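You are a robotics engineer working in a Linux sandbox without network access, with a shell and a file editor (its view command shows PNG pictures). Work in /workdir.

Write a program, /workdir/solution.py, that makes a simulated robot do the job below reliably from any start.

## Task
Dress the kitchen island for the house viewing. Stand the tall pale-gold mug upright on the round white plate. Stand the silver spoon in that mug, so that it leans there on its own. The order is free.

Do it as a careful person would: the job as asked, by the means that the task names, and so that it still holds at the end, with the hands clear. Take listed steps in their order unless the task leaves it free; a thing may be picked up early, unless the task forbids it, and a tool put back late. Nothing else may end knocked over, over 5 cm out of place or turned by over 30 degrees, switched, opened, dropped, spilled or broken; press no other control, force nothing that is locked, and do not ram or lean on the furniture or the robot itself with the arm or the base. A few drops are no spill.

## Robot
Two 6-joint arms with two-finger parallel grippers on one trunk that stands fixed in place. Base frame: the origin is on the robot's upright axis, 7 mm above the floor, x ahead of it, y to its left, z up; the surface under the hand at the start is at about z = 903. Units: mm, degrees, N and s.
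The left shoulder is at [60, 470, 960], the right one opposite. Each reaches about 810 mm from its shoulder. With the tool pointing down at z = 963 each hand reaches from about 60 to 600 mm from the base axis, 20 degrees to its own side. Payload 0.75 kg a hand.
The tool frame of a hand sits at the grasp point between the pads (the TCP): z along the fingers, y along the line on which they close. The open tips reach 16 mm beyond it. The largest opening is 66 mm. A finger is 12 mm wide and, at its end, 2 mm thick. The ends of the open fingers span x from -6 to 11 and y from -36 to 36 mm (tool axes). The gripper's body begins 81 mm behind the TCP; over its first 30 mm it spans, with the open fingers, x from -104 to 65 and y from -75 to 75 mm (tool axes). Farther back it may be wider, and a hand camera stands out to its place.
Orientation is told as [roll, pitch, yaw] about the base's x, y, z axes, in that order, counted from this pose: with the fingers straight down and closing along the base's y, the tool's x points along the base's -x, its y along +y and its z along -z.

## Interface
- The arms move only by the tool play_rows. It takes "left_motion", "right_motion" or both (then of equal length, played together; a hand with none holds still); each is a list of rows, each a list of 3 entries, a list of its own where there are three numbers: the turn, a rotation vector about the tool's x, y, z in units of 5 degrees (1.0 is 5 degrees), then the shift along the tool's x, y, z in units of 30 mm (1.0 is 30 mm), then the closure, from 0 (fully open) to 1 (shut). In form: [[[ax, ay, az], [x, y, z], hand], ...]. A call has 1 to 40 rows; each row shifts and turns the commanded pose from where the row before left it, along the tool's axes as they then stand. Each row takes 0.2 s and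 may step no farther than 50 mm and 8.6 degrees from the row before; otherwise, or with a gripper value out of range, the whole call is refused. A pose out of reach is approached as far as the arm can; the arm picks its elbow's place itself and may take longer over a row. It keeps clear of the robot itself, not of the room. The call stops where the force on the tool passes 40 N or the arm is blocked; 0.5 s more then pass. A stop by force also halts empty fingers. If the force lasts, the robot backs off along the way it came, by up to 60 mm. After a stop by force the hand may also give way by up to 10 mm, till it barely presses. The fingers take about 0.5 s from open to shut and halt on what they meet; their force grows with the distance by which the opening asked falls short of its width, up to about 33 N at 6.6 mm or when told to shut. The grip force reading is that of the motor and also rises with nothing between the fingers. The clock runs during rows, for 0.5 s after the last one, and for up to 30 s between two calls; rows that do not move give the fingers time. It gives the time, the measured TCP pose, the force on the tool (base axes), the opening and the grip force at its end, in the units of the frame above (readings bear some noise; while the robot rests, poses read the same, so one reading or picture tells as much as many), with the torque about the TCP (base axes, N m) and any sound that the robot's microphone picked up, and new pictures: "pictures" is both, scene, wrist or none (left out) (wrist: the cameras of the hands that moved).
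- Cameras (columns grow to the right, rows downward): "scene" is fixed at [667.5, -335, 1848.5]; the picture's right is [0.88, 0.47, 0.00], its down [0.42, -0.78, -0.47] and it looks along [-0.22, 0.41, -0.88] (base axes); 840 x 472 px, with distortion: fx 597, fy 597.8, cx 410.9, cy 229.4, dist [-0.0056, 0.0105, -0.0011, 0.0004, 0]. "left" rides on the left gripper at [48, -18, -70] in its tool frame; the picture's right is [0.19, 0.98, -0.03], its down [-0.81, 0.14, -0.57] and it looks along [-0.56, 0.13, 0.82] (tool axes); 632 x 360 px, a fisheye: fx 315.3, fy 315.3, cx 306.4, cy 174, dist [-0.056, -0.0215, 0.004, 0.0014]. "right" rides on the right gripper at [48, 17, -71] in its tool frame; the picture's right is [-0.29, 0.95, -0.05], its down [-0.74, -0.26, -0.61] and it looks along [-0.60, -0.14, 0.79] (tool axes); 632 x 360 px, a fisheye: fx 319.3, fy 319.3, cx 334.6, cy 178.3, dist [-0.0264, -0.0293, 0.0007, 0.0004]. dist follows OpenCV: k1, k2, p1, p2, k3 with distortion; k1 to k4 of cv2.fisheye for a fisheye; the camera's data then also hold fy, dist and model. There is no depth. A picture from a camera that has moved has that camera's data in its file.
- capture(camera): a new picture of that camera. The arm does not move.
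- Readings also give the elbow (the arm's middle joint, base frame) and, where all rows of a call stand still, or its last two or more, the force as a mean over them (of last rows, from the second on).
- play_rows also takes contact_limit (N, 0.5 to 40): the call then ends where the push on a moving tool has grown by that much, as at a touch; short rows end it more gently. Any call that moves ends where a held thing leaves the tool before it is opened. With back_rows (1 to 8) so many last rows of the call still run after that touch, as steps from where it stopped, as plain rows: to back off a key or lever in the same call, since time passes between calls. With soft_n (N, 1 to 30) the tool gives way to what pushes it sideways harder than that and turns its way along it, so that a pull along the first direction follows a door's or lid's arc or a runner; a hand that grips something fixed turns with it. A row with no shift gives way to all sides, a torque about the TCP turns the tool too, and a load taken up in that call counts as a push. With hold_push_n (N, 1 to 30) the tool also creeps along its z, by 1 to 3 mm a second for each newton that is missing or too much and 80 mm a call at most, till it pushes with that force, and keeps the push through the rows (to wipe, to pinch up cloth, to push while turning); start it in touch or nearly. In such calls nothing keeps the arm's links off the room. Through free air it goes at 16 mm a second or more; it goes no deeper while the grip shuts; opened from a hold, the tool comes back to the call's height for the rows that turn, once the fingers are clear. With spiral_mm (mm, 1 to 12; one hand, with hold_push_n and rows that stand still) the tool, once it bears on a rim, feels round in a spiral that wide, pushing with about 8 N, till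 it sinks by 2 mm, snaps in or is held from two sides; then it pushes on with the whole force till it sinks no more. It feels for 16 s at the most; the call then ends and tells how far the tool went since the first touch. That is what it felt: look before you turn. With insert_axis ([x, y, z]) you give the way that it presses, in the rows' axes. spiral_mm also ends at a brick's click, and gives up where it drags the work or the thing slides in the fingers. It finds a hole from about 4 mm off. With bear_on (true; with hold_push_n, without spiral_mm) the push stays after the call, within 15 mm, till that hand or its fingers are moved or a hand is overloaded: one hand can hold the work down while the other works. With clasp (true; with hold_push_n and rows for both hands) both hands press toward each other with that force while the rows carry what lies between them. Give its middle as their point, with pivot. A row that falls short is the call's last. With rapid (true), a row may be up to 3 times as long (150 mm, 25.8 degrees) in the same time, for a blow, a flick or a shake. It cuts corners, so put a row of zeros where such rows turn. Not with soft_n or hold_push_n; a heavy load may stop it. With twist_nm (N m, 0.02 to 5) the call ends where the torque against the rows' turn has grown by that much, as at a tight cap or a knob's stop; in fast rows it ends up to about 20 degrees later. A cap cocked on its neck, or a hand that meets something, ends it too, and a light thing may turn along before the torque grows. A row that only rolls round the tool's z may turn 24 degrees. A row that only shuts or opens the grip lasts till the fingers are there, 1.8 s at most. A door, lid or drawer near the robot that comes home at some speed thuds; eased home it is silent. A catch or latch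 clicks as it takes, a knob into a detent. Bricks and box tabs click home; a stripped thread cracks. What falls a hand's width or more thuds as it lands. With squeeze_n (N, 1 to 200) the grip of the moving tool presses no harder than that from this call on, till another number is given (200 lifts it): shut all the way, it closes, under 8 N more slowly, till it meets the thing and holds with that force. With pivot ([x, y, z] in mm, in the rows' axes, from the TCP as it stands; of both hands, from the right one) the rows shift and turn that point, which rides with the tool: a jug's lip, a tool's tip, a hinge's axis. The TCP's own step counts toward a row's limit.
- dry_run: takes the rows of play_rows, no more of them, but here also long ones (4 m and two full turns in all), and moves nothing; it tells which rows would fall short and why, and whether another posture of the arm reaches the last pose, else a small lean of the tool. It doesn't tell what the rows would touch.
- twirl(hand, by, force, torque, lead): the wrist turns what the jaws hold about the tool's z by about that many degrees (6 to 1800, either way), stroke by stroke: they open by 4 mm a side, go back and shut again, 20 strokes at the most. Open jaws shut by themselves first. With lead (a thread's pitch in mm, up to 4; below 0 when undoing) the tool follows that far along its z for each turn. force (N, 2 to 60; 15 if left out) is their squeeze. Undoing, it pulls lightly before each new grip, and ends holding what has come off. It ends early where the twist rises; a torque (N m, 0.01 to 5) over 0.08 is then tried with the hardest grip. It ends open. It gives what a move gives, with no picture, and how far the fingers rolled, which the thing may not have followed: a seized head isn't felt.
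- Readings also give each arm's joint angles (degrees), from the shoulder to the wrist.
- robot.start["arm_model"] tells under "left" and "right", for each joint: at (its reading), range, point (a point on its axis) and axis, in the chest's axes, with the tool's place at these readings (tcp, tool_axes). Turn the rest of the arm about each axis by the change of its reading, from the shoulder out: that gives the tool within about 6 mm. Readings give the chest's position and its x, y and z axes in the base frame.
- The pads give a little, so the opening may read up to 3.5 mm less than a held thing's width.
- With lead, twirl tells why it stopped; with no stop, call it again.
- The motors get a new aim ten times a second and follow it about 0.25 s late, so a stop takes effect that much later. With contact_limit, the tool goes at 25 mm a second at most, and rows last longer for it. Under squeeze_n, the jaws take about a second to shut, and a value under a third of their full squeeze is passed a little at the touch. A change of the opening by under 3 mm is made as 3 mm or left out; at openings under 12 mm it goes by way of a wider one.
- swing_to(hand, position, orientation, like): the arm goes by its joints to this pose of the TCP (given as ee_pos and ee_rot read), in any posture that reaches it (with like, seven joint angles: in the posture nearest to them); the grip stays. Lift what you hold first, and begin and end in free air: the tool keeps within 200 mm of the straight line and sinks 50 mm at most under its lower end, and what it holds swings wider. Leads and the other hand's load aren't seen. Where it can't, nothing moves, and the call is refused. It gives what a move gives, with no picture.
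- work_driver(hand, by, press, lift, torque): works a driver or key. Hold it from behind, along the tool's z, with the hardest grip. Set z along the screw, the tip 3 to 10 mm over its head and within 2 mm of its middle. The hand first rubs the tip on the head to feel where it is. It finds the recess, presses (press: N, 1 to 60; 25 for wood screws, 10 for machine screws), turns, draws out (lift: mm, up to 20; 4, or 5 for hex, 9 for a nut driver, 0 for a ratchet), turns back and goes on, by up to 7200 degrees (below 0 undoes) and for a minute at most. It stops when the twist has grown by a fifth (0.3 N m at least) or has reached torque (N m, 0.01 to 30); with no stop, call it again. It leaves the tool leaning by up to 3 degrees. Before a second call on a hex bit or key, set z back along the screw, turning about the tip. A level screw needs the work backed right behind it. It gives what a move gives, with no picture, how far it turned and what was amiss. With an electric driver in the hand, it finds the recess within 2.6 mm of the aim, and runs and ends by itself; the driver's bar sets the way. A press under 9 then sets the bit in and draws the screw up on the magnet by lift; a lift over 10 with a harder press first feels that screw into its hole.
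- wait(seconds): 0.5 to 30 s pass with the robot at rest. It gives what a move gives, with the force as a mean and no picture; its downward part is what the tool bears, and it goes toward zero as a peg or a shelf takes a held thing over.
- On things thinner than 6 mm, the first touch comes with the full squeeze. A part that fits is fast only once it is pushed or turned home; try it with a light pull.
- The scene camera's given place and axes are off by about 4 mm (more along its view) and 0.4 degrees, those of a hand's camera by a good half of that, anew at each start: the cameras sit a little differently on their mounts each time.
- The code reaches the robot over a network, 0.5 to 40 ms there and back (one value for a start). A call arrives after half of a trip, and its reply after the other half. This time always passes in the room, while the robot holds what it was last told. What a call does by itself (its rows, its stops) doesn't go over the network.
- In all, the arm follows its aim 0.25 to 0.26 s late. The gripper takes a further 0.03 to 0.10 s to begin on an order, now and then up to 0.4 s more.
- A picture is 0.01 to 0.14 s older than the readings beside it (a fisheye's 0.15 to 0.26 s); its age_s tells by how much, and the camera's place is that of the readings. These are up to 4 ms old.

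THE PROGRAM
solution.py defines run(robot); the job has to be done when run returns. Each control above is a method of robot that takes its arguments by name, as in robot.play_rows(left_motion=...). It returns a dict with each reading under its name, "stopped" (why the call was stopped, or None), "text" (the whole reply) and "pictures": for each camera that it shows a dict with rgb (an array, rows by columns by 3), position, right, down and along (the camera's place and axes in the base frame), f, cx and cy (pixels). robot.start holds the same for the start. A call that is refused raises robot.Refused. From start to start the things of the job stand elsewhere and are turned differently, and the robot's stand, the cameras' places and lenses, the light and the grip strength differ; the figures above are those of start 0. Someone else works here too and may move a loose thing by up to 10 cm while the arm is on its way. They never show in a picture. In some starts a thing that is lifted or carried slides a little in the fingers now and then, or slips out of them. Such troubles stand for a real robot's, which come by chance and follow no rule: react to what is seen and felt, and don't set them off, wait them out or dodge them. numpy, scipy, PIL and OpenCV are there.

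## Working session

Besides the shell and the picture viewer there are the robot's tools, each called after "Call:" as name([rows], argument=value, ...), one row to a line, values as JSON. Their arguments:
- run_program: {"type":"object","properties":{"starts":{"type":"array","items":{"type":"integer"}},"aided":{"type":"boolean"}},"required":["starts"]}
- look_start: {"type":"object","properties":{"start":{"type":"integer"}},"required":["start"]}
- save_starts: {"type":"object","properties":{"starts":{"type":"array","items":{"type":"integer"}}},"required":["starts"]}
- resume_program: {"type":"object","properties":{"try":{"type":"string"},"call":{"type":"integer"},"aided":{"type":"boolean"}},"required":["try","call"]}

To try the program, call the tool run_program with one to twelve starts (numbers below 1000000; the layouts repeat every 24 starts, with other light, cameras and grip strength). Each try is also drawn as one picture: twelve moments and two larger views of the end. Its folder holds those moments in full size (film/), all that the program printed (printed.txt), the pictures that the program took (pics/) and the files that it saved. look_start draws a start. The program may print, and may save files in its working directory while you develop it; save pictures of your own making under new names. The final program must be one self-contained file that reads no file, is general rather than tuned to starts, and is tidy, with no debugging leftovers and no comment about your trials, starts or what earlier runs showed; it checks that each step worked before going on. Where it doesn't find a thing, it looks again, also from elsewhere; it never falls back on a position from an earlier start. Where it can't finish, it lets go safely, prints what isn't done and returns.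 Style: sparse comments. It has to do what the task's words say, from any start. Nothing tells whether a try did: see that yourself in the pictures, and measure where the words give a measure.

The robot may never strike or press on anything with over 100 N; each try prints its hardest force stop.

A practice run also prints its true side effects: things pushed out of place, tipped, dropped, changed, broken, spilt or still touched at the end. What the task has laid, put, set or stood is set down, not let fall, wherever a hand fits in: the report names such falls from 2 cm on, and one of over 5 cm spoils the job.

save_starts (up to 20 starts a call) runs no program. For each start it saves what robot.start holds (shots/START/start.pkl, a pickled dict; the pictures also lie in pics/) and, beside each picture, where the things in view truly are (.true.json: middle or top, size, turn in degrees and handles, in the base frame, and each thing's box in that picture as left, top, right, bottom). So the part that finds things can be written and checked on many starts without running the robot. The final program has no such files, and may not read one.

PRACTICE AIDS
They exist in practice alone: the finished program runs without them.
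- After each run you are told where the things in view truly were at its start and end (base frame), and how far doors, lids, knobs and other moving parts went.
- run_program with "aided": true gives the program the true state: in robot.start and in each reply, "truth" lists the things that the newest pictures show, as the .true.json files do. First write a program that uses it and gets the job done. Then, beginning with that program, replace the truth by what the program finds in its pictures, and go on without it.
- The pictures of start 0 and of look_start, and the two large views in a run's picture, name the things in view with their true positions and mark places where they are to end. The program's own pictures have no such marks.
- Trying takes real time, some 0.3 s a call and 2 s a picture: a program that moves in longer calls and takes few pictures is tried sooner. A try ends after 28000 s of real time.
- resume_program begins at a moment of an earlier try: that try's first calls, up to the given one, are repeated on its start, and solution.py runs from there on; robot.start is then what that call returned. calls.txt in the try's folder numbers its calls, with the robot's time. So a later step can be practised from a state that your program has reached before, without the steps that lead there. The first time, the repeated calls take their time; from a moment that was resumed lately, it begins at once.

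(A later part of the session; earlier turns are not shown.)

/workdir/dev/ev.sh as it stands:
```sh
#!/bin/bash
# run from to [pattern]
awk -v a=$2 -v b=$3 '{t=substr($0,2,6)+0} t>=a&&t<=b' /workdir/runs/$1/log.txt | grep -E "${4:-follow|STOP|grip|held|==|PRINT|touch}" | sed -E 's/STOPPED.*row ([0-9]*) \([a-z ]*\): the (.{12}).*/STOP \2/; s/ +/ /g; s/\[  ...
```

```bash
cd /workdir; grep -n "STOP" runs/058_start21/log.txt | cut -c1-600; grep -n "#8[6-9]\]\|#9[0-2]\]" runs/058_start21/log.txt | cut -c1-330; ls runs/058_start21 | head -40; cat dev/a_geom.py
```

```text
129:[ 216.8 #91] STOPPED stopped in row 7 (right hand): the arm was blocked (forearm on something outside); the commanded pose is now the measured one
130:[ 218.9 #92] STOPPED stopped in row 10 (right hand): the arm was blocked; the commanded pose is now the measured one
165:[ 299.6 #117] STOPPED stopped in row 8 (right hand): the held thing left the tool; the commanded pose is now the measured one
205:[ 391.0 #146] STOPPED stopped in row 6 (right hand): the held thing left the tool; the commanded pose is now the measured one
124:[ 209.8 #86] grip right 31.0 31.5 0.1 mug[ 648 -126  984] y115 t0 z910 spoon[ 494 -320  913] y92 t0 z904
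125:[ 210.8 #87] follow right 1 [614.9 -78.7 998.4] miss [0.8 0.4 3. ] [-0.   0.1 -0.1] F [-14.6 -14.7   7.1] w 31.5 q [  43   48   79 -154   62  163] L [-6. -2.  0. -2.] mug[ 648 -126  984] y115 t0 z910 spoon[ 494 -320  913] y92 t0 z904
126:[ 212.9 #88] follow right 7 [597.1 -83.2 986.3] miss [ 2.1 -2.8 20.3] [ 1.1 -1.3 -0.1] F [17.5 13.6 -1.9] w 31.5 q [  44   46   84 -154   67  164] L [-12. -17.  -2.  -3.] mug[ 648 -126  984] y115 t0 z910 spoon[ 494 -320  913] y92 t0 z904
127:[ 214.9 #89] follow right 6 [597.1 -83.2 986.3] miss [ 1.7 -3.6 21.2] [ 1.3 -1.7 -0.3] F [-1.6 -8.8 20.8] w 31.5 q [  44   46   84 -154   67  164] L [-27. -22.  -5.  -3.] mug[ 648 -126  984] y115 t0 z910 spoon[ 494 -320  913] y92 t0 z904
128:[ 216.8 #90] follow right 6 [597.1 -83.2 986.3] miss [ 2.  -2.9 20.3] [ 1.3 -1.5 -0.1] F [ -2.6 -11.2  27.7] w 31.5 q [  44   46   84 -154   67  165] L [-30. -28.  -7.  -4.] mug[ 648 -126  984] y115 t0 z910 spoon[ 494 -320  913] y92 t0 z904
129:[ 216.8 #91] STOPPED stopped in row 7 (right hand): the arm was blocked (forearm on something outside); the commanded pose is now the measured one
130:[ 218.9 #92] STOPPED stopped in row 10 (right hand): the arm was blocked; the commanded pose is now the measured one
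131:[ 221.4 #92] == survey
calls.txt
film
film.png
log.txt
o00.jpg
o01.jpg
o02.jpg
o03.jpg
o04.jpg
o05.jpg
o06.jpg
o07.jpg
o08.jpg
o09.jpg
o10.jpg
o11.jpg
o12.jpg
o13.jpg
o14.jpg
o15.jpg
o16.jpg
o17.jpg
o18.jpg
o19.jpg
o20.jpg
o21.jpg
o22.jpg
o23.jpg
o24.jpg
o25.jpg
o26.jpg
o27.jpg
o28.jpg
o29.jpg
o30.jpg
o31.jpg
o32.jpg
o33.jpg
o34.jpg
o35.jpg
"""Stand the mug on the plate and the spoon in the mug. Units: mm and degrees."""
import copy
from contextlib import suppress
from itertools import chain, permutations, product

import cv2
import numpy as np
from scipy.spatial import cKDTree
from scipy.spatial.transform import Rotation

HANDS = ("left", "right")
SIDE = {"left": 1, "right": -1}
UP = np.array([0.0, 0.0, 1.0])
TOOL_DOWN = np.diag([-1.0, 1.0, -1.0])
UPPER_ARM, FOREARM, HAND, CRANK = 305.94, 300.0, 200.0, 11.31
FULL_OPENING = 66.0


class Setback(Exception):
    """A step did not work; the scene has to be looked at afresh."""


class Impasse(Setback):
    """No step can be taken as things are."""


class Strain(Setback):
    """A stop by force with a nearly straight arm, where the joints' friction reads as a push."""


def best(options):
    """Of tuples that begin with a score, the highest."""
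    return max(options, key=lambda option: option[0])


# ---------------------------------------------------------------- geometry

def unit(v):
    v = np.asarray(v, float)
    return v / (np.linalg.norm(v, axis=-1, keepdims=True) + 1e-12)


def wrap(a):
    return (a + 180.0) % 360.0 - 180.0


def heading(a):
    a = np.radians(a)
    return np.stack([np.cos(a), np.sin(a), 0 * a], -1)


def bearing(v):
    return np.degrees(np.arctan2(v[1], v[0]))


def rot_z(a):
    c, s = np.cos(np.radians(a)), np.sin(np.radians(a))
    return np.array([[c, -s, 0], [s, c, 0], [0, 0, 1]])


def rot_y(a):
    c, s = np.cos(np.radians(a)), np.sin(np.radians(a))
    return np.array([[c, 0, s], [0, 1, 0], [-s, 0, c]])


def rot(v):
    return cv2.Rodrigues(np.radians(np.asarray(v, float)))[0]


def rotvec(R):
    return Rotation.from_matrix(R).as_rotvec(degrees=True)


def aim(azimuth, pitch):
    """Tool axes with the fingers pointing along azimuth, pitch below level."""
    return rot_z(azimuth) @ rot_y(90 + pitch)


def compose(a, b):
    return a[0] + a[1] @ b[0], a[1] @ b[1]


def inverted(pose):
    return -pose[0] @ pose[1], pose[1].T


def shifted(pose, shift):
    return pose[0] + shift, pose[1]


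def raised(pose, height):
    return shifted(pose, height * UP)


def between(a, b, share):
    return a[0] + share * (b[0] - a[0]), rot(share * rotvec(b[1] @ a[1].T)) @ a[1]


def apart(a, b):
    """Distance between two poses, with a degree counted as 3 mm."""
    return max(np.linalg.norm(b[0] - a[0]), 3 * np.linalg.norm(rotvec(b[1] @ a[1].T)))


def shoulder(hand):
    return np.array([60.0, 470.0 * SIDE[hand], 960.0])


def elbow(hand, q):
    return shoulder(hand) + UPPER_ARM * (rot_z(q[0]) @ rot_y(q[1] + CRANK))[:, 2]


def wrist(p, R):
    return p - HAND * R[:, 2]


def forward(hand, q):
    F = rot_z(q[0]) @ rot_y(q[1] + q[2])
    R = F @ rot_z(q[3]) @ rot_y(q[4]) @ rot_z(q[5])
    return elbow(hand, q) + FOREARM * F[:, 2] + HAND * R[:, 2], R


def inverse(hand, p, R):
    """Joint angles, signed as the right arm's; a pose too far off gives a straight arm."""
    w = wrist(p, R) - shoulder(hand)
    d = np.linalg.norm(w)
    lift, bend = np.degrees(np.arccos(np.clip(
        [(UPPER_ARM ** 2 + d * d - FOREARM ** 2) / (2 * UPPER_ARM * d),
         (d * d - UPPER_ARM ** 2 - FOREARM ** 2) / (2 * UPPER_ARM * FOREARM)], -1, 1)))
    q = [bearing(w), np.degrees(np.arccos(w[2] / d)) - lift - CRANK, bend + CRANK]
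    W = (rot_z(q[0]) @ rot_y(q[1] + q[2])).T @ R
    return np.array(q + [bearing(W[:, 2]), np.degrees(np.arccos(np.clip(W[2, 2], -1, 1))),
                         bearing([-W[2, 0], W[2, 1]])])


def box(xs, ys, zs, n=3):
    axes = [np.linspace(lo, hi, n) for lo, hi in (xs, ys, zs)]
    return np.stack(np.meshgrid(*axes), -1).reshape(-1, 3)


FINGER_EDGES = np.linspace(box((-1.6, 8), (0, 2.1), (15, 15), 2)[::2],
                           box((-14, 15.1), (3.1, 17), (-20, -20), 2)[::2], 15, axis=1)
FINGER_HULLS = [np.vstack([*FINGER_EDGES, box((-20, 21), (3, 19), (-62, -40))]),
                np.vstack([box((-11, 18), (12, 22), (-45, -27)), box((-11, 18), (8, 27), (-40, -32))]),
                box((-3, 21), (3, 31), (-66, -42))]
HAND_HULLS = [box((-35, 35), (-75, 75), (-111, -62), 4), box((30, 65), (-35, 35), (-111, -62)),
              box((-135, -35), (-35, 35), (-150, -75), 4), box((-40, 40), (-40, 40), (-235, -111), 4)]


def on_both_fingers(points, opening):
    return [(points + [0, opening / 2, 0]) * [1, side, 1] for side in (1, -1)]


def finger_hulls(opening):
    return [hull for part in FINGER_HULLS for hull in on_both_fingers(part, opening)]


def arm_hulls(hand, p, R, opening):
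    """Point clouds whose convex hulls cover the fingers, the hand and the two long links."""
    hulls = [p + h @ R.T for h in finger_hulls(opening) + HAND_HULLS]
    joints = [wrist(p, R), elbow(hand, inverse(hand, p, R)), shoulder(hand)]
    girth = box((-30, 30), (-30, 30), (-30, 30), 2)
    return hulls + [(np.linspace(a, b, 7)[:, None] + girth).reshape(-1, 3)
                    for a, b in zip(joints, joints[1:])]
```

```bash
cd /workdir; dev/ev.sh 058_start21 100 202 | cut -c1-250 | head -70
```

```text
[109 #43] l [270 690 1150.] miss [-0 -0 10] [1 -1 -0] F [9 10 10] w 65 q [49 -15 87 -4 96 23] L [4 -4 -2 -1.]
[117 #44] r [270 -690 1150.] miss [0 -3 -2] [1 -0 0] F [-6 9 -12] w 66 q [-50 -13 88 5 96 -24] L [6 3 1 1.]
[124 #46] l [347 106 1116] miss [-5 -3 -2] [1 -0 0] F [-8 14 -7] w 65 q [-54 1 83 4 66 -7] L [7 -3 -2 -1.]
[135 #48] l [270 690 1150.] miss [-0 3 -2] [-0 -0 -0] F [4 3 -4] w 65 q [50 -13 88 -5 96 24] L [9 2 -1 -1.]
[135 #48] == move_mug right (array([-0 , 8.1, 4]), array([[-0 , 1 , 0],
[147 #50] r [328 -9 1004] miss [-10 4 8] [1 -1 1] F [1 -1 5] w 66 q [78 18 107 -101 55 125] L [-2 -1 3 2.]
[155 #51] l [275 128 1195] miss [-7 -3 4] [0 -0 -0] F [-6 11 -11] w 65 q [-65 -13 86 13 68 -19] L [8 1 -3 -5.]
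[158 #53] r [374 21 1002] miss [0 2 2] [0 -0 -0] F [-5 -15 1] w 66 q [72 24 96 -102 45 121] L [0 0 0 -3.]
[160 #55] r [405 51 1002] miss [-0 -0 0] [-0 0 0] F [-8 -18 1] w 66 q [71 31 85 -99 44 115] L [-4 -2 2 0.]
[162 #57] grip right 31 30 0 mug[478 22 978] y112 t0 z904
[164 #58] r [427 60 1002] miss [-1 1 -2] [-0 -0 0] F [-7 -19 1] w 30 q [69 35 79 -97 43 112] L [-1 -1 2 -1.] mug[478 22 978] y112 t0 z904
[165 #59] r [427 60 1002] miss [0 -0 -0] [-0 0 -0] F [3 11 -7] w 30 q [69 35 79 -96 42 111] L [-1 -1 0 -1.] mug[478 22 978] y112 t0 z904
[167 #61] r [447 68 1002] miss [-0 -1 3] [0 0 -0] F [-8 -17 0] w 30 q [67 37 74 -95 41 109] L [-4 -2 0 0.] mug[478 22 978] y112 t0 z904
[169 #62] r [447 68 1002] miss [0 0 0] [0 -0 0] F [-8 -15 2] w 30 q [67 38 74 -97 41 110] L [-3 -2 0 1.] mug[478 22 978] y112 t0 z904
[170 #63] grip right 0 9 31 mug[478 22 978] y112 t0 z904
[174 #64] r [447 68 1047] miss [-1 3 -4] [0 0 0] F [-0 0 -9] w 10 q [67 35 70 -88 40 99] L [-1 3 -1 -2.] mug[475 25 1013] y124 t36 z926
[176 #65] r [514 31 1042] miss [-0 -1 -6] [-0 0 -0] F [-9 -13 0] w 9 q [59 35 71 -90 35 101] L [1 4 2 4.] mug[544 -18 1005] y122 t34 z919
[177 #66] r [514 31 1042] miss [0 0 -3] [-0 0 -0] F [-1 -3 -11] w 9 q [59 35 70 -90 35 100] L [2 4 2 2.] mug[545 -17 1009] y122 t33 z922
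[180 #67] r [577 -18 1042] miss [-0 -0 2] [0 -0 -0] F [-11 -12 -3] w 9 q [51 35 71 -93 30 101] L [0 3 2 4.] mug[605 -69 1014] y120 t32 z928
[183 #68] r [633 -76 1041] miss [-0 1 -1] [-0 0 0] F [-9 -7 -0] w 9 q [43 35 71 -94 24 101] L [2 4 1 2.] mug[658 -127 1010] y117 t33 z924
[183 #69] held mug [35] [658 -143 104 96 37 -0 0] err [-3 1 7] slip [-0 0 0.] [0 0 0.]
[183 #71] held mug [69, 19] [668 -143 101 97 25 6 29] err [2 -0 4] slip [1 18 -1] [-29 -5 1]
[190 #72] r [639 -98 1045] miss [-0 0 -1] [-0 0 0] F [3 1 3] w 9 q [43 37 75 -120 38 127] L [2 4 2 2.] mug[662 -153 1019] y110 t20 z935
[193 #73] r [615 -80 1040] miss [0 1 -1] [-0 0 0] F [0 0 2] w 9 q [43 41 81 -150 54 159] L [3 5 2 2.] mug[649 -125 1020] y116 t4 z942
[193 #74] held mug [51] [642 -141 110 97 36 -4 1] err [-13 2 -7] slip [-3 -3 0] [-30 0 -3]
[193 #76] held mug [87, 76] [657 -142 114 97 42 -1 3] err [-0 -1 2] slip [7 6 -7] [-2 -3 -4]
[197 #77] r [615 -78 1024] miss [0 -0 2] [-0 -0 0] F [-13 -12 2] w 9 q [43 44 80 -153 59 161] L [0 4 2 3.] mug[650 -125 1009] y116 t1 z934
[198 #78] r [615 -78 1020] miss [0 -0 -0] [0 -0 -0] F [-13 -13 2] w 9 q [43 45 80 -153 60 162] L [0 4 2 3.] mug[650 -126 1003] y115 t1 z928
[199 #79] r [615 -78 1016] miss [0 -0 -1] [0 -0 -0] F [-12 -11 2] w 9 q [43 46 80 -153 60 162] L [0 4 2 3.] mug[650 -126 998] y115 t1 z923
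[201 #80] r [615 -78 1012] miss [-0 -1 0] [0 -0 -0] F [-1 -1 2] w 9 q [43 46 80 -153 61 162] L [0 4 2 3.] mug[649 -127 996] y115 t1 z921
```

View /workdir/runs/058_start21/film.png

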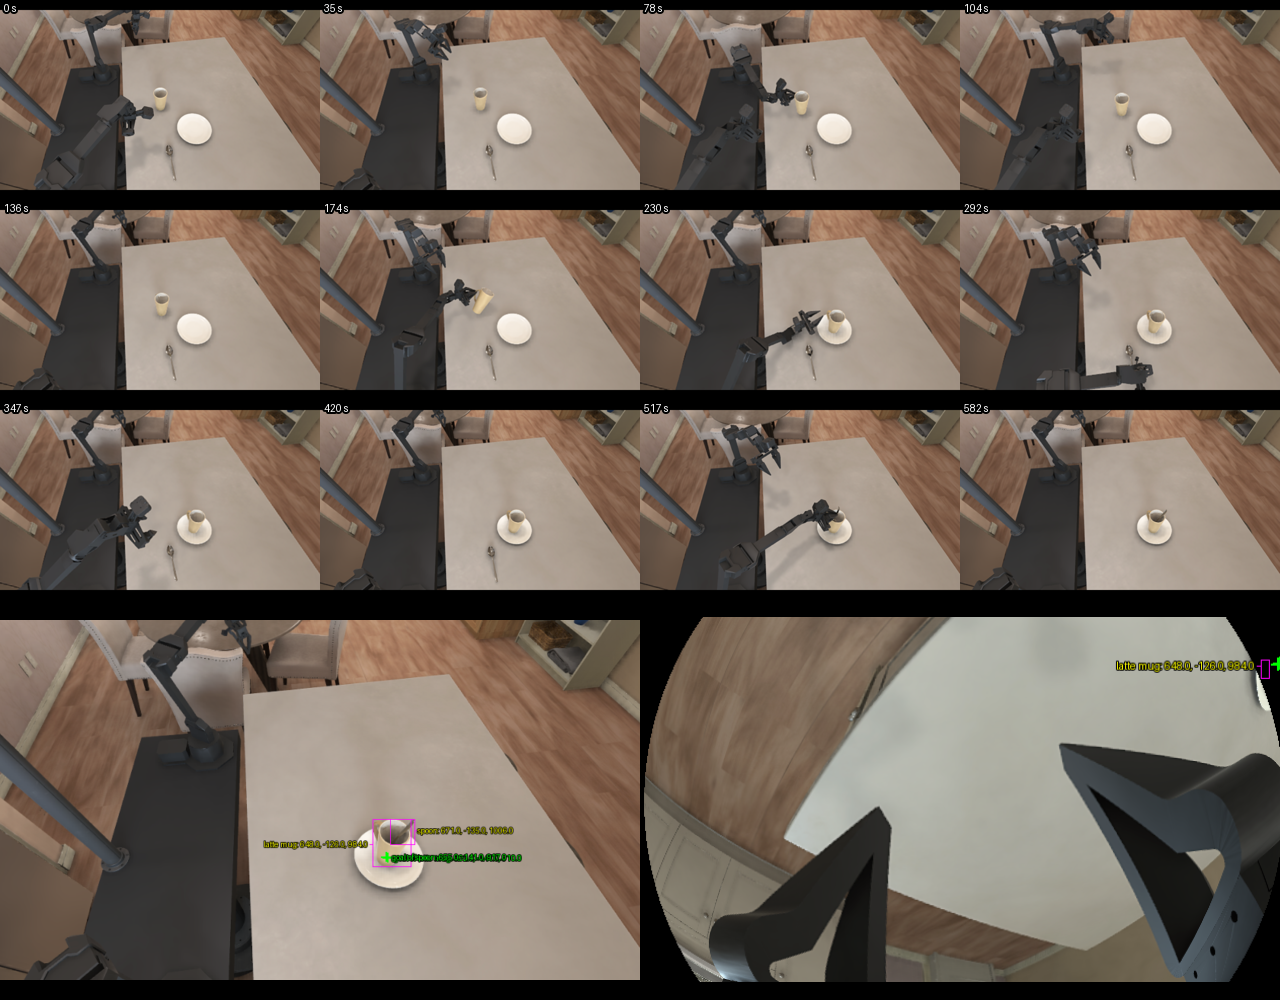

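```bash
cd /workdir; cat dev/b_vision.py | sed -n 1,330p
```

```text
# ------------------------------------------------- shapes, at nominal size

RING = heading(np.arange(0, 360, 10.0))
MUG_HEIGHT, MUG_RIM, MUG_FOOT, MUG_FLOOR = 153.0, 43.7, 29.6, 7.0
MUG_HANDLE = np.array([(39.2, 48.9), (45, 50.8), (52.5, 55), (62.3, 63.9), (70.2, 76.6), (74.3, 92.1),
                       (72.9, 105.8), (66.1, 118.1), (55.3, 124.5), (46.7, 122.5)])
HANDLE_SECTION, HANDLE_YAWS = np.array([4.4, 7.5, 4.4]), np.arange(0, 360, 4.0)
MUG_HULL = np.vstack([RING * MUG_FOOT, RING * MUG_RIM + MUG_HEIGHT * UP, [[79, 0, 92]]])
PLATE_RADIUS, PLATE_HEIGHT, PLATE_FLOOR = 100.0, 19.0, 6.5
# Along the spoon from the middle of its bowl: station, half width, height when lying.
SPOON_SIDE = np.array([(-160, 6.2, 2.5), (-132, 5.9, 3.6), (-104, 4.8, 7.3), (-76, 3.4, 11), (-48, 2.2, 13.6),
                       (-32, 4.5, 14.3), (-24, 13.6, 15.1), (-13, 18.9, 16.2), (0, 20.5, 17.3),
                       (13, 18, 18.4), (24, 12.6, 19.5), (30.5, 7, 20.3), (33.5, 0, 20.6)])
SPOON_END = np.array([-165.0, 0, 2])
BOWL_MIDDLE, BOWL_RADII = np.array([1.0, 0, 17]), np.array([32.0, 20.5, 15])

# Places in the vector of estimates. A thing has x, y and the five below; a hand, a shift and a turn.
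TABLE, MUG, PLATE, SPOON = 0, 1, 8, 15
YAW, SIZE, LIFT, DIP, ROLL = range(2, 7)
ERROR = {"left": slice(22, 28), "right": slice(28, 34)}
FINGERS, OPENING, LIFTING_BEND = 34, 41, 42
UNSEEN = -2000
NAMES = {MUG: "mug", PLATE: "plate", SPOON: "spoon"}
GRIP = {MUG: np.array([74.3, 0, 94.5]), PLATE: np.zeros(3), SPOON: np.array([-101.0, 0, 7.7]), FINGERS: np.zeros(3)}
SURE = {MUG: 0.5, PLATE: 0.55, SPOON: 0.36, FINGERS: 0.42}
FOUND = {MUG: 0.57, PLATE: 0.65, SPOON: 0.47}


def corrected(x, hand, p, R):
    """Where a hand is believed to be when its pose reads so."""
    error = x[ERROR[hand]]
    return p + error[:3], rot(error[3:]) @ R


def frame_of(x, thing):
    """Origin, axes and scale of a thing; it dips and rolls about the point where it is gripped."""
    level, scale = rot_z(x[thing + YAW]), x[thing + SIZE] / 100
    R = level @ rot([x[thing + ROLL], 0, 0]) @ rot_y(x[thing + DIP])
    origin = np.array([x[thing], x[thing + 1], x[TABLE] + x[thing + LIFT]])
    return origin + scale * (level - R) @ GRIP[thing], R, scale


def to_world(x, thing, local):
    origin, R, scale = frame_of(x, thing)
    return origin + scale * np.asarray(local, float) @ R.T


def to_local(x, thing, points):
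    origin, R, scale = frame_of(x, thing)
    return (points - origin) @ R / scale


def grip_frame(x, thing):
    return to_world(x, thing, GRIP[thing]), frame_of(x, thing)[1]


def place_of(x, thing):
    return x[thing:thing + 2].copy()


def off_plate(x, place):
    return np.linalg.norm(place - place_of(x, PLATE))


def mug_tilt(x):
    return np.degrees(np.arccos(min(frame_of(x, MUG)[1][2, 2], 1)))


def fallen(x):
    return mug_tilt(x) > 45


def mug_radius(z):
    return MUG_FOOT + (MUG_RIM - MUG_FOOT) * z / MUG_HEIGHT


def behind_mug(points, eye):
    """Which points (mug's frame) its wall hides from the eye."""
    rays = points[:, None] + unit(eye - points)[:, None] * np.arange(0, 400, 6.0)[:, None]
    z = rays[..., 2]
    inside = np.hypot(rays[..., 0], rays[..., 1]) < mug_radius(z) + 2
    return ((inside[:, 1:] != inside[:, :-1]) & (z[:, 1:] > 0) & (z[:, :-1] < MUG_HEIGHT)).any(1)


def arc(radius, z, angles):
    return heading(angles) * radius + z * UP, heading(angles + 90)


def joined(parts):
    return [np.vstack(column) for column in zip(*parts)]


def strokes(lines):
    return joined((line, unit(np.gradient(line, axis=0))) for line in lines)


def body_outline(eye):
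    facing = bearing(eye)
    half = np.degrees(np.arccos(np.clip(mug_radius(eye[2]) / np.hypot(*eye[:2]), -1, 1)))
    if eye[2] > MUG_HEIGHT:
        parts = [arc(MUG_RIM, MUG_HEIGHT - 1, facing + np.linspace(half + 5, 355 - half, 26)),
                 arc(MUG_RIM - 4, MUG_HEIGHT, facing + np.linspace(-70, 70, 14))]
    else:
        parts = [arc(MUG_RIM - 0.5, MUG_HEIGHT, facing + np.linspace(-half, half, 20) * 0.85)]
    if eye[2] < 0:
        parts.append(arc(MUG_FOOT - 1, 1, facing + np.linspace(half + 5, 355 - half, 12)))
    if half > 15:
        parts.append(arc(MUG_FOOT - 1, 1, facing + np.linspace(-half, half, 12) * 0.8))
        z = np.linspace(8, MUG_HEIGHT - 8, 16 if half > 45 else 6)[:, None]
        for out in heading(facing + np.array([-half, half])):
            line = out * mug_radius(z) + z * UP
            parts.append(strokes([line]))
    return joined(parts)


def handle_outline(eye):
    knots = np.arange(len(MUG_HANDLE))
    r, z = (np.interp(np.arange(0, knots[-1] + 0.1, 0.5), knots, c) for c in MUG_HANDLE.T)
    spine = np.c_[r, 0 * r, z]
    along = unit(np.gradient(spine, axis=0))
    rise = HANDLE_SECTION * unit(HANDLE_SECTION * np.cross(along, eye - spine))
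    points, along = np.vstack([spine + rise, spine - rise]), np.vstack([along, along])
    shown = ~behind_mug(points, eye) & (points[:, 0] > mug_radius(points[:, 2]) + 3)
    return points[shown], along[shown]


def spoon_outline(eye):
    knots = np.arange(len(SPOON_SIDE))
    stem, bowl = (np.array([np.interp(np.linspace(*span), knots, c) for c in SPOON_SIDE.T]).T
                  for span in ((0, 4, 18), (5, knots[-1] - 0.3, 13)))
    sight = unit((eye - BOWL_MIDDLE) / BOWL_RADII)
    across = unit(np.cross(sight, UP))
    belly = heading(np.linspace(25, 155, 10))[:, :2] @ [across, np.cross(sight, across)]
    lines = [stem, stem * [1, -1, 1], np.vstack([bowl, bowl[::-1] * [1, -1, 1]]),
             BOWL_MIDDLE + BOWL_RADII * belly, SPOON_END + np.linspace([0, -3, 0], [0, 3, 0], 5)]
    return strokes(lines)


def fingers_outline(eye, opening):
    corners, parts = [], []
    for edges in on_both_fingers(FINGER_EDGES, opening):
        tips, roots = edges[:, 0], edges[:, 0] + 1.35 * (edges[:, -1] - edges[:, 0])
        a, _, _, b = np.argsort(unit(roots - eye) @ np.cross(eye - roots.mean(0), (roots - tips).mean(0)))
        corners.append(np.array([roots[a], tips[a], tips[b], roots[b]]))
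    for own, other in (corners, corners[::-1]):
        points, along = strokes([np.linspace(*own[i:i + 2], count)[1:-1] for i, count in enumerate((18, 6, 18))])
        shown = ((points - eye) @ unit(np.cross(other[:-1] - eye, other[1:] - eye)).T).min(1) < 0.5
        parts.append((points[shown], along[shown]))
    return joined(parts)


def outline(x, thing, eye, handle=True):
    """Points and tangents, in the thing's frame, of the edges that show from the eye."""
    if thing == FINGERS:
        return fingers_outline(to_local(x, FINGERS, eye), x[OPENING])
    eye_at_mug = to_local(x, MUG, eye)
    if thing == MUG:
        return joined([body_outline(eye_at_mug)] + ([handle_outline(eye_at_mug)] if handle else []))
    if thing == PLATE:
        points, along = arc(PLATE_RADIUS, PLATE_HEIGHT, np.arange(0, 360, 6.0))
    else:
        points, along = spoon_outline(to_local(x, SPOON, eye))
    shown = ~behind_mug(to_local(x, MUG, to_world(x, thing, points)), eye_at_mug)
    return points[shown], along[shown]


# ---------------------------------------------------------------- pictures

def sample(image, uv):
    uv = np.asarray(uv, np.float32)
    flat = uv.reshape(-1, uv.shape[-2], 2)
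    out = cv2.remap(image, flat[..., 0], flat[..., 1], cv2.INTER_LINEAR)
    return out.reshape(uv.shape[:-1] + image.shape[2:])


def edge_tensor(lab):
    """Per pixel: the colour gradient's power, and its direction as a doubled angle."""
    gx, gy = (cv2.Sobel(lab, cv2.CV_32F, *d, scale=1 / 8) for d in ((1, 0), (0, 1)))
    return np.dstack([(gx * gx + gy * gy).sum(2), (gx * gx - gy * gy).sum(2), 2 * (gx * gy).sum(2)])


def doubled(normal):
    nx, ny = normal[..., 0], normal[..., 1]
    return np.stack([nx * nx - ny * ny, 2 * nx * ny], -1)


def level_grid(z):
    return np.stack(np.meshgrid(np.arange(200, 1000, 2.0), np.arange(-850, 1000, 2.0), [z]), -1)[:, :, 0]


class View:
    """One picture with its camera, its edges, and the parts of it that the robot leaves free."""

    def __init__(self, name, picture, arms, x):
        self.name, self.lens, self.arms = name, picture, arms
        self.position = np.array(picture["position"], float)
        self.axes = np.array([picture[k] for k in ("right", "down", "along")], float)
        self.pivot = arms[name][0] if name in arms else None
        lab = cv2.cvtColor(np.float32(picture["rgb"]) / 255, cv2.COLOR_RGB2Lab)
        self.lab = cv2.GaussianBlur(lab * np.float32([1, 1.4, 1.4]), (0, 0), 0.8)
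        self.free = np.zeros(lab.shape[:2], np.float32)
        self.free[3:-3, 3:-3] = 1
        if name in arms:
            v, u = np.indices(lab.shape[:2])
            self.free[np.hypot(u - picture["cx"], v - picture["cy"]) > 0.92 * picture["f"]] = 0
        for hand, (p, R, opening) in arms.items():
            hulls = arm_hulls(hand, *corrected(x, hand, p, R), opening)
            for hull in hulls[:2 * len(FINGER_HULLS)] if hand == name else hulls:
                self.cover(self.free, x, hull)
        self.free = cv2.erode(self.free, np.ones((7, 7)))
        self.tensor = edge_tensor(self.lab)
        self.grain = float(np.clip(4 * np.median(self.tensor[..., 0]), 0.35, 3.0))
        field = self.tensor[..., 1:] * (self.free / (self.tensor[..., 0] + self.grain))[..., None]
        self.field = cv2.GaussianBlur(field, (0, 0), 1.2 if self.pivot is None else 2.0)

    def cover(self, mask, x, hull):
        eye, axes = self.camera(x)
        hull = hull[unit(hull - eye) @ axes[2] > (0.5 if self.pivot is None else 0.05)]
        if len(hull) > 2:
            cv2.fillConvexPoly(mask, cv2.convexHull(np.int32(self.project(x, hull).round())), 0)

    def masking(self, x, hands):
        return View(self.name, self.lens, {hand: self.arms[hand] for hand in hands}, x)

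    def without_rims(self, x):
        view = copy.copy(self)
        view.free = self.free.copy()
        for thing, radius, z in ((MUG, MUG_RIM - 2, MUG_HEIGHT), (PLATE, PLATE_RADIUS, PLATE_HEIGHT)):
            uv = self.project(x, to_world(x, thing, RING * radius + z * UP))
            width = 4 + 2.5 * np.ptp(uv, axis=0).max() / radius
            cv2.polylines(view.free, [np.int32(uv.round())], True, 0, int(min(width, 12)))
        view.field = self.field * view.free[..., None]
        return view

    def camera(self, x):
        if self.pivot is None:
            return self.position, self.axes
        error = x[ERROR[self.name]]
        E = rot(error[3:])
        return self.pivot + error[:3] + E @ (self.position - self.pivot), self.axes @ E.T

    def project(self, x, points):
        eye, axes = self.camera(x)
        a, b, depth = np.moveaxis((points - eye) @ axes.T, -1, 0)
        k = self.lens["dist"]
        if self.lens["model"] == "fisheye":
            r = np.hypot(a, b) + 1e-9
            t = np.arctan2(r, depth)
            s = np.minimum(t, 1.2) ** 2
            gain = t * (1 + s * (k[0] + s * (k[1] + s * (k[2] + s * k[3])))) / r
            u, v = a * gain, b * gain
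        else:
            a, b = a / np.maximum(depth, 1), b / np.maximum(depth, 1)
            s = np.minimum(a * a + b * b, 1.0)
            gain = 1 + s * (k[0] + s * (k[1] + s * k[4]))
            u = a * gain + 2 * k[2] * a * b + k[3] * (s + 2 * a * a)
            v = b * gain + 2 * k[3] * a * b + k[2] * (s + 2 * b * b)
        return np.stack([self.lens["f"] * u + self.lens["cx"], self.lens["fy"] * v + self.lens["cy"]], -1)

    def trace(self, x, thing, handle=True):
        """A thing's outline: its own points, their pixels and the normals there."""
        local, along = outline(x, thing, self.camera(x)[0], handle)
        uv = self.project(x, to_world(x, thing, local))
        tangent = unit(self.project(x, to_world(x, thing, local + along)) - uv)
        return local, uv, tangent[:, ::-1] * [-1, 1]

    def hides(self, x, thing):
        """Whether the robot covers most of the place where a thing is believed to be."""
        uv = self.trace(x, thing)[1]
        return len(uv) < 15 or sample(self.free, uv).mean() < 0.45

    def nearest_edges(self, uv, normal, reach, darker_outside=False):
        """Along each normal: the offset of the likeliest edge, and how well it fits (0 to 1)."""
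        steps = np.arange(-2.5 * reach - 1, 2.5 * reach + 1.1, 0.25)
        where = uv[:, None] + steps[:, None] * normal[:, None]
        tensor = sample(self.tensor, where)
        across = (tensor[..., 1:] * doubled(normal)[:, None]).sum(2)
        power = cv2.GaussianBlur(tensor[..., 0] + across, (7, 1), 1.5)
        crest = (power >= np.roll(power, 1, 1)) & (power > np.roll(power, -1, 1))
        crest[:, [0, -1]] = False
        if darker_outside:
            crest &= np.gradient(sample(self.lab, where)[..., 0], axis=1) < 0
        fit = np.maximum(across, 0) / (tensor[..., 0] + self.grain) * crest * sample(self.free, where)
        fit *= np.exp(-0.5 * (steps / reach) ** 2)
        peak = (fit * np.maximum(power, 0) ** 0.15).argmax(1)
        return steps[peak], fit[np.arange(len(uv)), peak]

    def clutter(self, x):
        """Share of the lying spoon's surroundings that is not plain."""
        stations = np.linspace(-190, 50, 25)
        around = np.vstack([np.c_[stations, 0 * stations + side, 0 * stations] for side in (-45, -32, 32, 45)])
        uv = self.project(x, to_world(x, SPOON, around))
        colours = sample(self.lab, uv)
        odd = np.linalg.norm(colours - np.median(colours, 0), axis=1) > 14
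        return np.mean((odd | (sample(self.tensor, uv)[:, 0] > 6 * self.grain)) * sample(self.free, uv))

    def yellow_bars(self, x):
        """Middle and direction of the yellow patches that are about as large as a mug on its side."""
        grid = level_grid(x[TABLE] + MUG_RIM)
        uv = self.project(x, grid)
        centre, radius = (place_of(x, MUG), 450) if x[MUG] > UNSEEN + 1 else (place_of(x, PLATE), 800)
        near = (np.linalg.norm(grid[..., :2] - centre, axis=2) < radius) & (sample(self.free, uv) > 0.5)
        if not near.any():
            return
        yellow = sample(self.lab, uv)[..., 2]
        for excess in (7, 14):
            patches = np.uint8(near & (yellow > np.percentile(yellow[near], 40) + excess))
            _, labels, stats, _ = cv2.connectedComponentsWithStats(cv2.erode(patches, np.ones((9, 9))))
            for label in np.flatnonzero((stats[:, 4] > 600) & (stats[:, 4] < 6000)):
                points = grid[labels == label][:, :2]
                yield points.mean(0), bearing(np.linalg.eigh(np.cov(points.T))[1][:, 1])

    def candidates(self, x, thing, count=4):
        """Likely places of a thing, from the picture laid flat at the height of its rim."""
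        grid = level_grid(x[TABLE] + {MUG: MUG_HEIGHT * x[MUG + SIZE] / 100, PLATE: PLATE_HEIGHT, SPOON: 12}[thing])
        uv, free = self.project(x, grid), self.free
        if thing == SPOON:
            free = self.without_rims(x).free
            self.cover(free, x, to_world(x, MUG, np.vstack([RING * 38, RING * 50 + MUG_HEIGHT * UP])))
        tensor = edge_tensor(sample(self.lab, uv))
        tensor *= (sample(free, uv) / (tensor[..., 0] + 2 * self.grain))[..., None]
        offsets = np.dstack(np.meshgrid(*[np.arange(-126, 127, 2.0)] * 2))
        r = np.linalg.norm(offsets, axis=2)
        if thing == SPOON:
            bowl, around = r < 20, (r > 42) & (r < 62)
            score = cv2.filter2D(tensor[..., 0], -1, bowl / bowl.sum() - around / around.sum())
        else:
            score = 0
            for radius in np.arange(34, 50, 3) if thing == MUG else np.arange(84, 122, 3):
                ring = np.exp(-0.5 * ((r - radius) / 1.5) ** 2)
```

```bash
cd /workdir; grep -h "held mug" runs/05[1-7]*/log.txt | sed -E 's/.*held mug (\[[^]]*\]).*slip(.*)/\1 \2/' | sed -E 's/ +/ /g' | cut -c1-70 | awk '{printf "%s | ", $0; if (NR%2==0) print ""}' | head -50
```

```text
[95, 87] [-0.6 2. -2.7] [ 1. 2.6 -0.3] | [92, 87] [-1.1 -0.3 7.7] [-2.1 -0.2 -0.7] | 
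[63, 85] [ 2.4 1.8 -0.5] [0.5 5.9 1.3] | [95, 86] [-1.9 -4.2 6.2] [-4.6 1.6 0.4] | 
[83, 80] [-12.4 3.8 -1.9] [-0.4 4.8 -4.5] | [92, 70] [-16. 17.6 -0.6] [-0.4 4.9 7.3] | 
[80, 83] [-1.8 2.3 2.1] [-1.3 4.9 -5. ] | [78, 86] [-4.8 4.9 -1. ] [-1.9 1.4 1.2] | 
[92, 89] [-2.8 -0.3 -4.9] [-2.4 2.6 -4.3] | [81, 16] [-2.2 -0.2 -6.7] [-0.3 2.9 1.2] | 
[90, 88] [-1.5 1.1 6.1] [-0.3 1.5 -0.6] | [37, 86] [ 1.5 -5. 1.2] [0.4 3. 0.6] | 
[74, 75] [-2.3 -9.3 7.8] [-16.5 -6.6 6. ] | [75, 76] [-1. -7.7 3.7] [-17. -6.8 5.2] | 
[84, 83] [-8.8 -2.3 1.5] [ 0.4 1. -0.5] | [64, 69] [2.1 4.8 1.8] [0.1 1.7 5.3] | 
[53, 83] [-3.6 -1.4 0.2] [-0.3 5. -0.1] | [51, 86] [-3.9 1. 0.8] [-0.2 1.7 -0.1] | 
[52, 85] [-4.7 0.7 1.2] [-0.4 1.1 0. ] | [85, 77] [ 6.2 11.7 -13.1] [-11. 4.5 -2.6] | 
[89, 80] [ 4.8 10.9 -12.4] [-13.2 7. -0.9] | [71, 80] [ 2.3 0.6 -0.7] [0.2 1.6 1.4] | 
[92, 91] [-0.9 0.9 -3.2] [-0.1 -0.4 1.9] | [90, 86] [ 0.9 0.6 -0.5] [ 0.1 -0.2 -0.3] | 
[85, 25] [ 1.8 -2. -3.8] [1.2 1.8 0.1] | [91, 89] [ 2.2 -0.7 6.3] [-7.2 2.3 -1.9] | 
[93, 88] [2.9 0.1 3.4] [-6.5 2. -1.6] | [67] [-0.8 -1.5 3.2] [-2.1 -1. 0.3] | 
[94, 90] [0.3 2.9 1. ] [-0.2 2.4 0.1] | [90, 87] [-0.1 1.6 1.1] [ 0. -1. -0.3] | 
[94, 83] [-3.2 4.9 -1.1] [ 7.5 -8.4 -5.9] | [92, 81] [-5.4 3.4 -1.7] [ 7.3 -8.6 -6.3] | 
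[91, 87] [0.1 0.9 5.6] [-0. -1.9 0.7] | [89, 89] [-0.2 0.4 -4.3] [ 1.7 -0.4 -0.7] | 
[48, 80] [-10.7 13.7 -1.3] [0. 4.8 1.6] | [55, 85] [-15.7 8.3 -6.6] [-1.3 4.6 -6.7] | 
[95, 87] [-3.1 1.1 -3.8] [ 1.5 1.3 -0.2] | [77, 17] [ 7.6 5.6 -4.5] [-9.8 7.2 -3.7] | 
[68, 11] [14.3 4.7 2.2] [-2.6 4.3 -9.9] | [62, 0] [16.1 5.3 -3.2] [ 3.1 2.1 -12.7] | 
[67, 12] [ 1.7 11. 2.1] [4. 1.4 5.5] | [84, 80] [-8.4 -2. 1.9] [-0.2 7.4 1.2] | 
[89, 84] [-8.4 -2.8 0.9] [0.1 6.8 0.4] | [72, 81] [ 14.8 -0.9 -14. ] [3.5 5.4 5.9] | 
[66, 86] [ 14. -2.2 -10. ] [3.6 4.3 6.1] | 
```

```bash
cd /workdir; cp old/v29/d_task.py dev/d_task.py; sed -n 330,545p dev/b_vision.py; cat dev/z_debug.py | grep -n "sight_mug" 
```

```text
                ring = np.exp(-0.5 * ((r - radius) / 1.5) ** 2)
                kernel = doubled(unit(offsets)) * (ring / ring.sum())[..., None]
                score = np.maximum(score, sum(cv2.filter2D(tensor[..., i + 1], -1, kernel[..., i])
                                              for i in (0, 1)))
        places = []
        for _ in range(count):
            row, column = np.unravel_index(score.argmax(), score.shape)
            places.append(grid[row, column, :2])
            cv2.circle(score, (int(column), int(row)), 15, -1, -1)
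        return places


def mount_offset(picture, p, R, opening):
    """How far a hand's camera sits from its stated place (tool axes), from its view of the fingers."""
    view, lines = View("fingers", picture, {}, None), []
    for edges in on_both_fingers(FINGER_EDGES, opening):
        uv = view.project(None, p + edges @ R.T)
        du, dv = (uv[:, -1] - uv[:, 0]).mean(0)
        lines.extend(edges[np.argsort(uv[:, -1] @ [-dv, du])[[0, -1]]])
    offset = np.zeros(3)
    for span in (7, 1.5):
        offsets = offset + box(*[(-span, span)] * 3, 15)
        uv = view.project(None, p + (np.array(lines) - offsets[:, None, None]) @ R.T)
        score = -(sample(view.field, uv) * doubled(unit(np.gradient(uv, axis=2)))).sum(3).mean((1, 2))
        offset = offsets[score.argmax()]
    return offset if score.max() > 0.5 else np.zeros(3)


class Belief:
    """Estimates of the things and of the hands' pose errors, with their covariance."""

    HAND_SPREAD = np.array([9, 9, 9, 3.2, 3.2, 3.2])

    def __init__(self, x=None, cov=None):
        if x is None:
            x = np.r_[908, np.tile([UNSEEN, 0, 0, 96, 0, 0, 0], 3), np.zeros(20), 64]
            spreads = np.r_[8, np.tile([1, 1, 1, 6, 0.1, 0.1, 0.1], 3), np.tile(self.HAND_SPREAD, 2), [0.1] * 9]
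            x[[SPOON + SIZE, FINGERS + SIZE]], cov = (93.3, 100), np.diag(spreads ** 2)
            cov[MUG + SIZE, SPOON + SIZE] = cov[SPOON + SIZE, MUG + SIZE] = 34
        self.x, self.cov, self.score, self.evidence = x.astype(float), cov.copy(), 0.0, 0.0

    def copy(self):
        return Belief(self.x, self.cov)

    def reset(self, index, values, spreads):
        index = np.arange(index, index + len(values))
        self.x[index] = values
        self.cov[index, :] = self.cov[:, index] = 0
        self.cov[index, index] = np.square(spreads)
        return self

    def loosen(self, index, spreads):
        index = np.arange(index, index + len(spreads))
        self.cov[index, index] += np.square(spreads)
        return self

    def spread(self, index):
        return np.sqrt(self.cov[index, index])

    def forget(self, hand):
        self.reset(ERROR[hand].start, np.zeros(6), self.HAND_SPREAD)

    def drift(self, hand, distance):
        """The farther a hand has moved, the less is known about its error."""
        keep = np.ones(len(self.x))
        keep[ERROR[hand]] = np.exp(-distance / 2500)
        self.cov *= np.outer(keep, keep)
        self.loosen(ERROR[hand].start, self.HAND_SPREAD * np.sqrt(1 - keep[ERROR[hand]] ** 2))

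    def put(self, thing, frame, shift, turn, tilt):
        """A copy with the thing's grip frame there, and that much doubt about it."""
        yaw, roll, dip = Rotation.from_matrix(frame[1]).as_euler("ZXY", degrees=True)
        x, y, z = frame[0] - rot_z(yaw) @ GRIP[thing] * self.x[thing + SIZE] / 100
        result = self.copy().reset(thing, [x, y, yaw], [shift, shift, turn])
        return result.reset(thing + LIFT, [z - self.x[TABLE], dip, roll], [shift, tilt, tilt])

    def jacobian(self, view, thing, local, x):
        active = [TABLE] + [i for i in range(thing, thing + 7) if self.spread(i) > 0.11]
        active += range(len(x))[ERROR[view.name]] if view.name in ERROR else []
        uv = view.project(x, to_world(x, thing, local))
        J = np.zeros(uv.shape + x.shape)
        for i in active:
            y = x.copy()
            y[i] += 0.05
            J[..., i] = (view.project(y, to_world(y, thing, local)) - uv) / 0.05
        return J

    def refined(self, view, thing, x, handle=True):
        """The belief after snapping the outline, from x on, to the picture's edges."""
        prior, result = np.linalg.inv(self.cov), self.copy()
        blur = 1.0 if view.pivot is None else 1.5
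        for reach in blur * np.array([4, 3, 2.5, 2, 1.5, 1.5, 1.2]):
            local, uv, normal = view.trace(x, thing, handle)
            if len(uv) < 15:
                return self.copy()
            offset, fit = view.nearest_edges(uv, normal, reach, thing in (PLATE, FINGERS))
            J = np.einsum("nk,nki->ni", normal, self.jacobian(view, thing, local, x))
            weighted = J.T * fit / (1.8 * blur) ** 2
            result.cov = np.linalg.inv(prior + weighted @ J)
            x = x + result.cov @ (weighted @ offset - prior @ (x - self.x))
        surprise = (x - self.x) @ prior @ (x - self.x)
        shown = max(sample(view.free, uv).sum(), 0.45 * len(uv), 25)
        result.x, result.score = x, fit.sum() / shown - 0.004 * surprise
        result.evidence = (result.score - 0.35) * shown
        return result

    def matched(self, view, thing, handle=True, shapes=40):
        """The best belief from a search of the picture as wide as the present doubt."""
        local, uv, _ = view.trace(self.x, thing, handle)
        if len(uv) < 15 or sample(view.free, uv).sum() < 8:
            return self.copy()
        middle = np.average(local, 0, sample(view.free, uv) + 1e-3)[None]
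        if self.spread(thing + YAW) > 30:
            middle[0, :2] = 0
        J = self.jacobian(view, thing, middle, self.x)[0]
        doubt = J @ self.cov @ J.T + np.eye(2)
        gain = self.cov @ J.T @ np.linalg.inv(doubt)
        pitch = 2.0 if view.pivot is None else 3.0
        spans = np.minimum(np.ceil(3.3 * np.sqrt(np.diag(doubt)) / pitch), 35)
        shifts = pitch * np.stack(np.meshgrid(*[np.arange(-n, n + 1) for n in spans]), -1).reshape(-1, 2)
        penalty = 0.006 * ((shifts @ np.linalg.inv(doubt)) * shifts).sum(1)
        draws = np.random.default_rng(0).standard_normal((shapes, len(self.x)))
        draws = draws @ np.linalg.cholesky(self.cov - gain @ J @ self.cov + 1e-6 * np.eye(len(self.x))).T
        draws[0] = 0
        if self.spread(thing + YAW) > 30:
            draws[:, thing + YAW] = np.linspace(-180, 180, shapes, endpoint=False)
        found = []
        for x in self.x + draws:
            _, uv, normal = view.trace(x, thing, handle)
            if len(uv) >= 15:
                field = sample(view.field, np.float32(uv) + np.float32(shifts[:, None]))
                score = field.reshape(len(shifts), -1) @ np.float32(doubled(normal).ravel()) / len(uv) - penalty
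                found.append((score.max(), x + gain @ shifts[score.argmax()]))
        found.sort(key=lambda item: -item[0])
        return best_of(self.refined(view, thing, x, handle) for _, x in found[:6])

    def sighted(self, views, thing):
        """Total score and belief from matching the pictures one after the other, in the better order."""
        results = []
        for order in permutations(views):
            total, belief = 0.0, self
            for view in order:
                match = belief.matched(view, thing)
                if match.score > SURE[thing]:
                    total, belief = total + match.score - 0.3, match
            results.append((total, belief))
        return best(results)

    def discovered(self, view, thing):
        """The best belief from a search of the whole picture, wherever the thing was before."""
        tries = []
        for place in view.candidates(self.x, thing):
            guess = self.copy().reset(thing, [*place, 0], [7, 7, 1 if thing == PLATE else 200])
            guess.reset(thing + LIFT, [0, 0, 0], [0.5, 1, 4] if thing == SPOON else [0.1] * 3)
            if thing != PLATE and off_plate(self.x, place) < PLATE_RADIUS + 20:
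                tilt = 1 if off_plate(self.x, place) < 25 else 4
                guess.loosen(thing + LIFT, [tilt] * 3).x[thing + LIFT] = PLATE_FLOOR
            tries.append(guess.matched(view, thing, False, 180 if thing == SPOON else 10))
            if thing == SPOON:
                tries[-1].score -= 0.5 * view.clutter(tries[-1].x)
            if self.x[thing] > UNSEEN + 1:
                tries[-1].score -= max(np.linalg.norm(place - place_of(self.x, thing)) - 300, 0) / 1500
        return best_of(tries).with_handle(view) if thing == MUG else best_of(tries)

    def with_mug_fallen(self, view):
        """The best belief in which the mug lies on its side, with the handle on the island."""
        tries, scale = [self.copy()], self.x[MUG + SIZE] / 100
        for place, direction in view.yellow_bars(self.x):
            middle = np.append(place, self.x[TABLE] + scale * mug_radius(MUG_HEIGHT / 2))
            for turn, roll in product((0, 180), (63, -63)):
                R = rot_z(direction + turn) @ rot_y(84.7) @ rot_z(roll)
                frame = middle + scale * R @ (GRIP[MUG] - MUG_HEIGHT / 2 * UP), R
                tries.append(self.put(MUG, frame, 3, 12, 3).loosen(MUG, [15, 15]).matched(view, MUG))
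        return max(tries, key=lambda belief: belief.evidence)

    def with_spoon_in_mug(self, view):
        """The best belief in which the spoon leans on the mug's rim."""
        rim = to_world(self.x, MUG, MUG_HEIGHT * UP)
        radius = (MUG_RIM - 7) * self.x[MUG + SIZE] / 100
        view, tries = view.without_rims(self.x), []
        for yaw, twist in product(range(0, 360, 10), range(0, 360, 60)):
            R = rot_z(yaw) @ rot_y(70) @ rot([twist, 0, 0]) @ rot_y(6)
            guess = self.put(SPOON, (rim - radius * heading(yaw) + R @ [21, 0, 3.5], R), 3, 0.1, 4)
            tries.append(guess.refined(view, SPOON, guess.x))
        return best_of(tries)

    def handle_votes(self, view):
        """For each of HANDLE_YAWS, how much the picture speaks for the mug's handle being there."""
        votes = []
        for yaw in HANDLE_YAWS:
            x = self.x.copy()
            x[MUG + YAW] = yaw
            body = len(view.trace(x, MUG, False)[0])
            _, uv, normal = view.trace(x, MUG)
            fit = view.nearest_edges(uv, normal, 1.5 if view.pivot is None else 2.5)[1]
            votes.append((fit - 0.35 * sample(view.free, uv))[body:].sum())
        return np.array(votes)

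    def with_handle(self, view, other_votes=0):
        """Turn the mug's handle to where the pictures show it, else to where it would be hidden."""
        own = self.handle_votes(view)
        votes = own + other_votes
        odds = np.exp(1.5 * (votes - votes.max()))
        yaw = bearing(odds @ heading(HANDLE_YAWS))
        spread = np.sqrt(np.average(wrap(HANDLE_YAWS - yaw) ** 2, weights=odds))
        result = self.copy().reset(MUG + YAW, [yaw], [spread + 5])
        if own[votes.argmax()] > 4:
            result = result.refined(view, MUG, result.x)
        result.score = self.score
        return result


def best_of(beliefs):
    return max(beliefs, key=lambda belief: belief.score)
```

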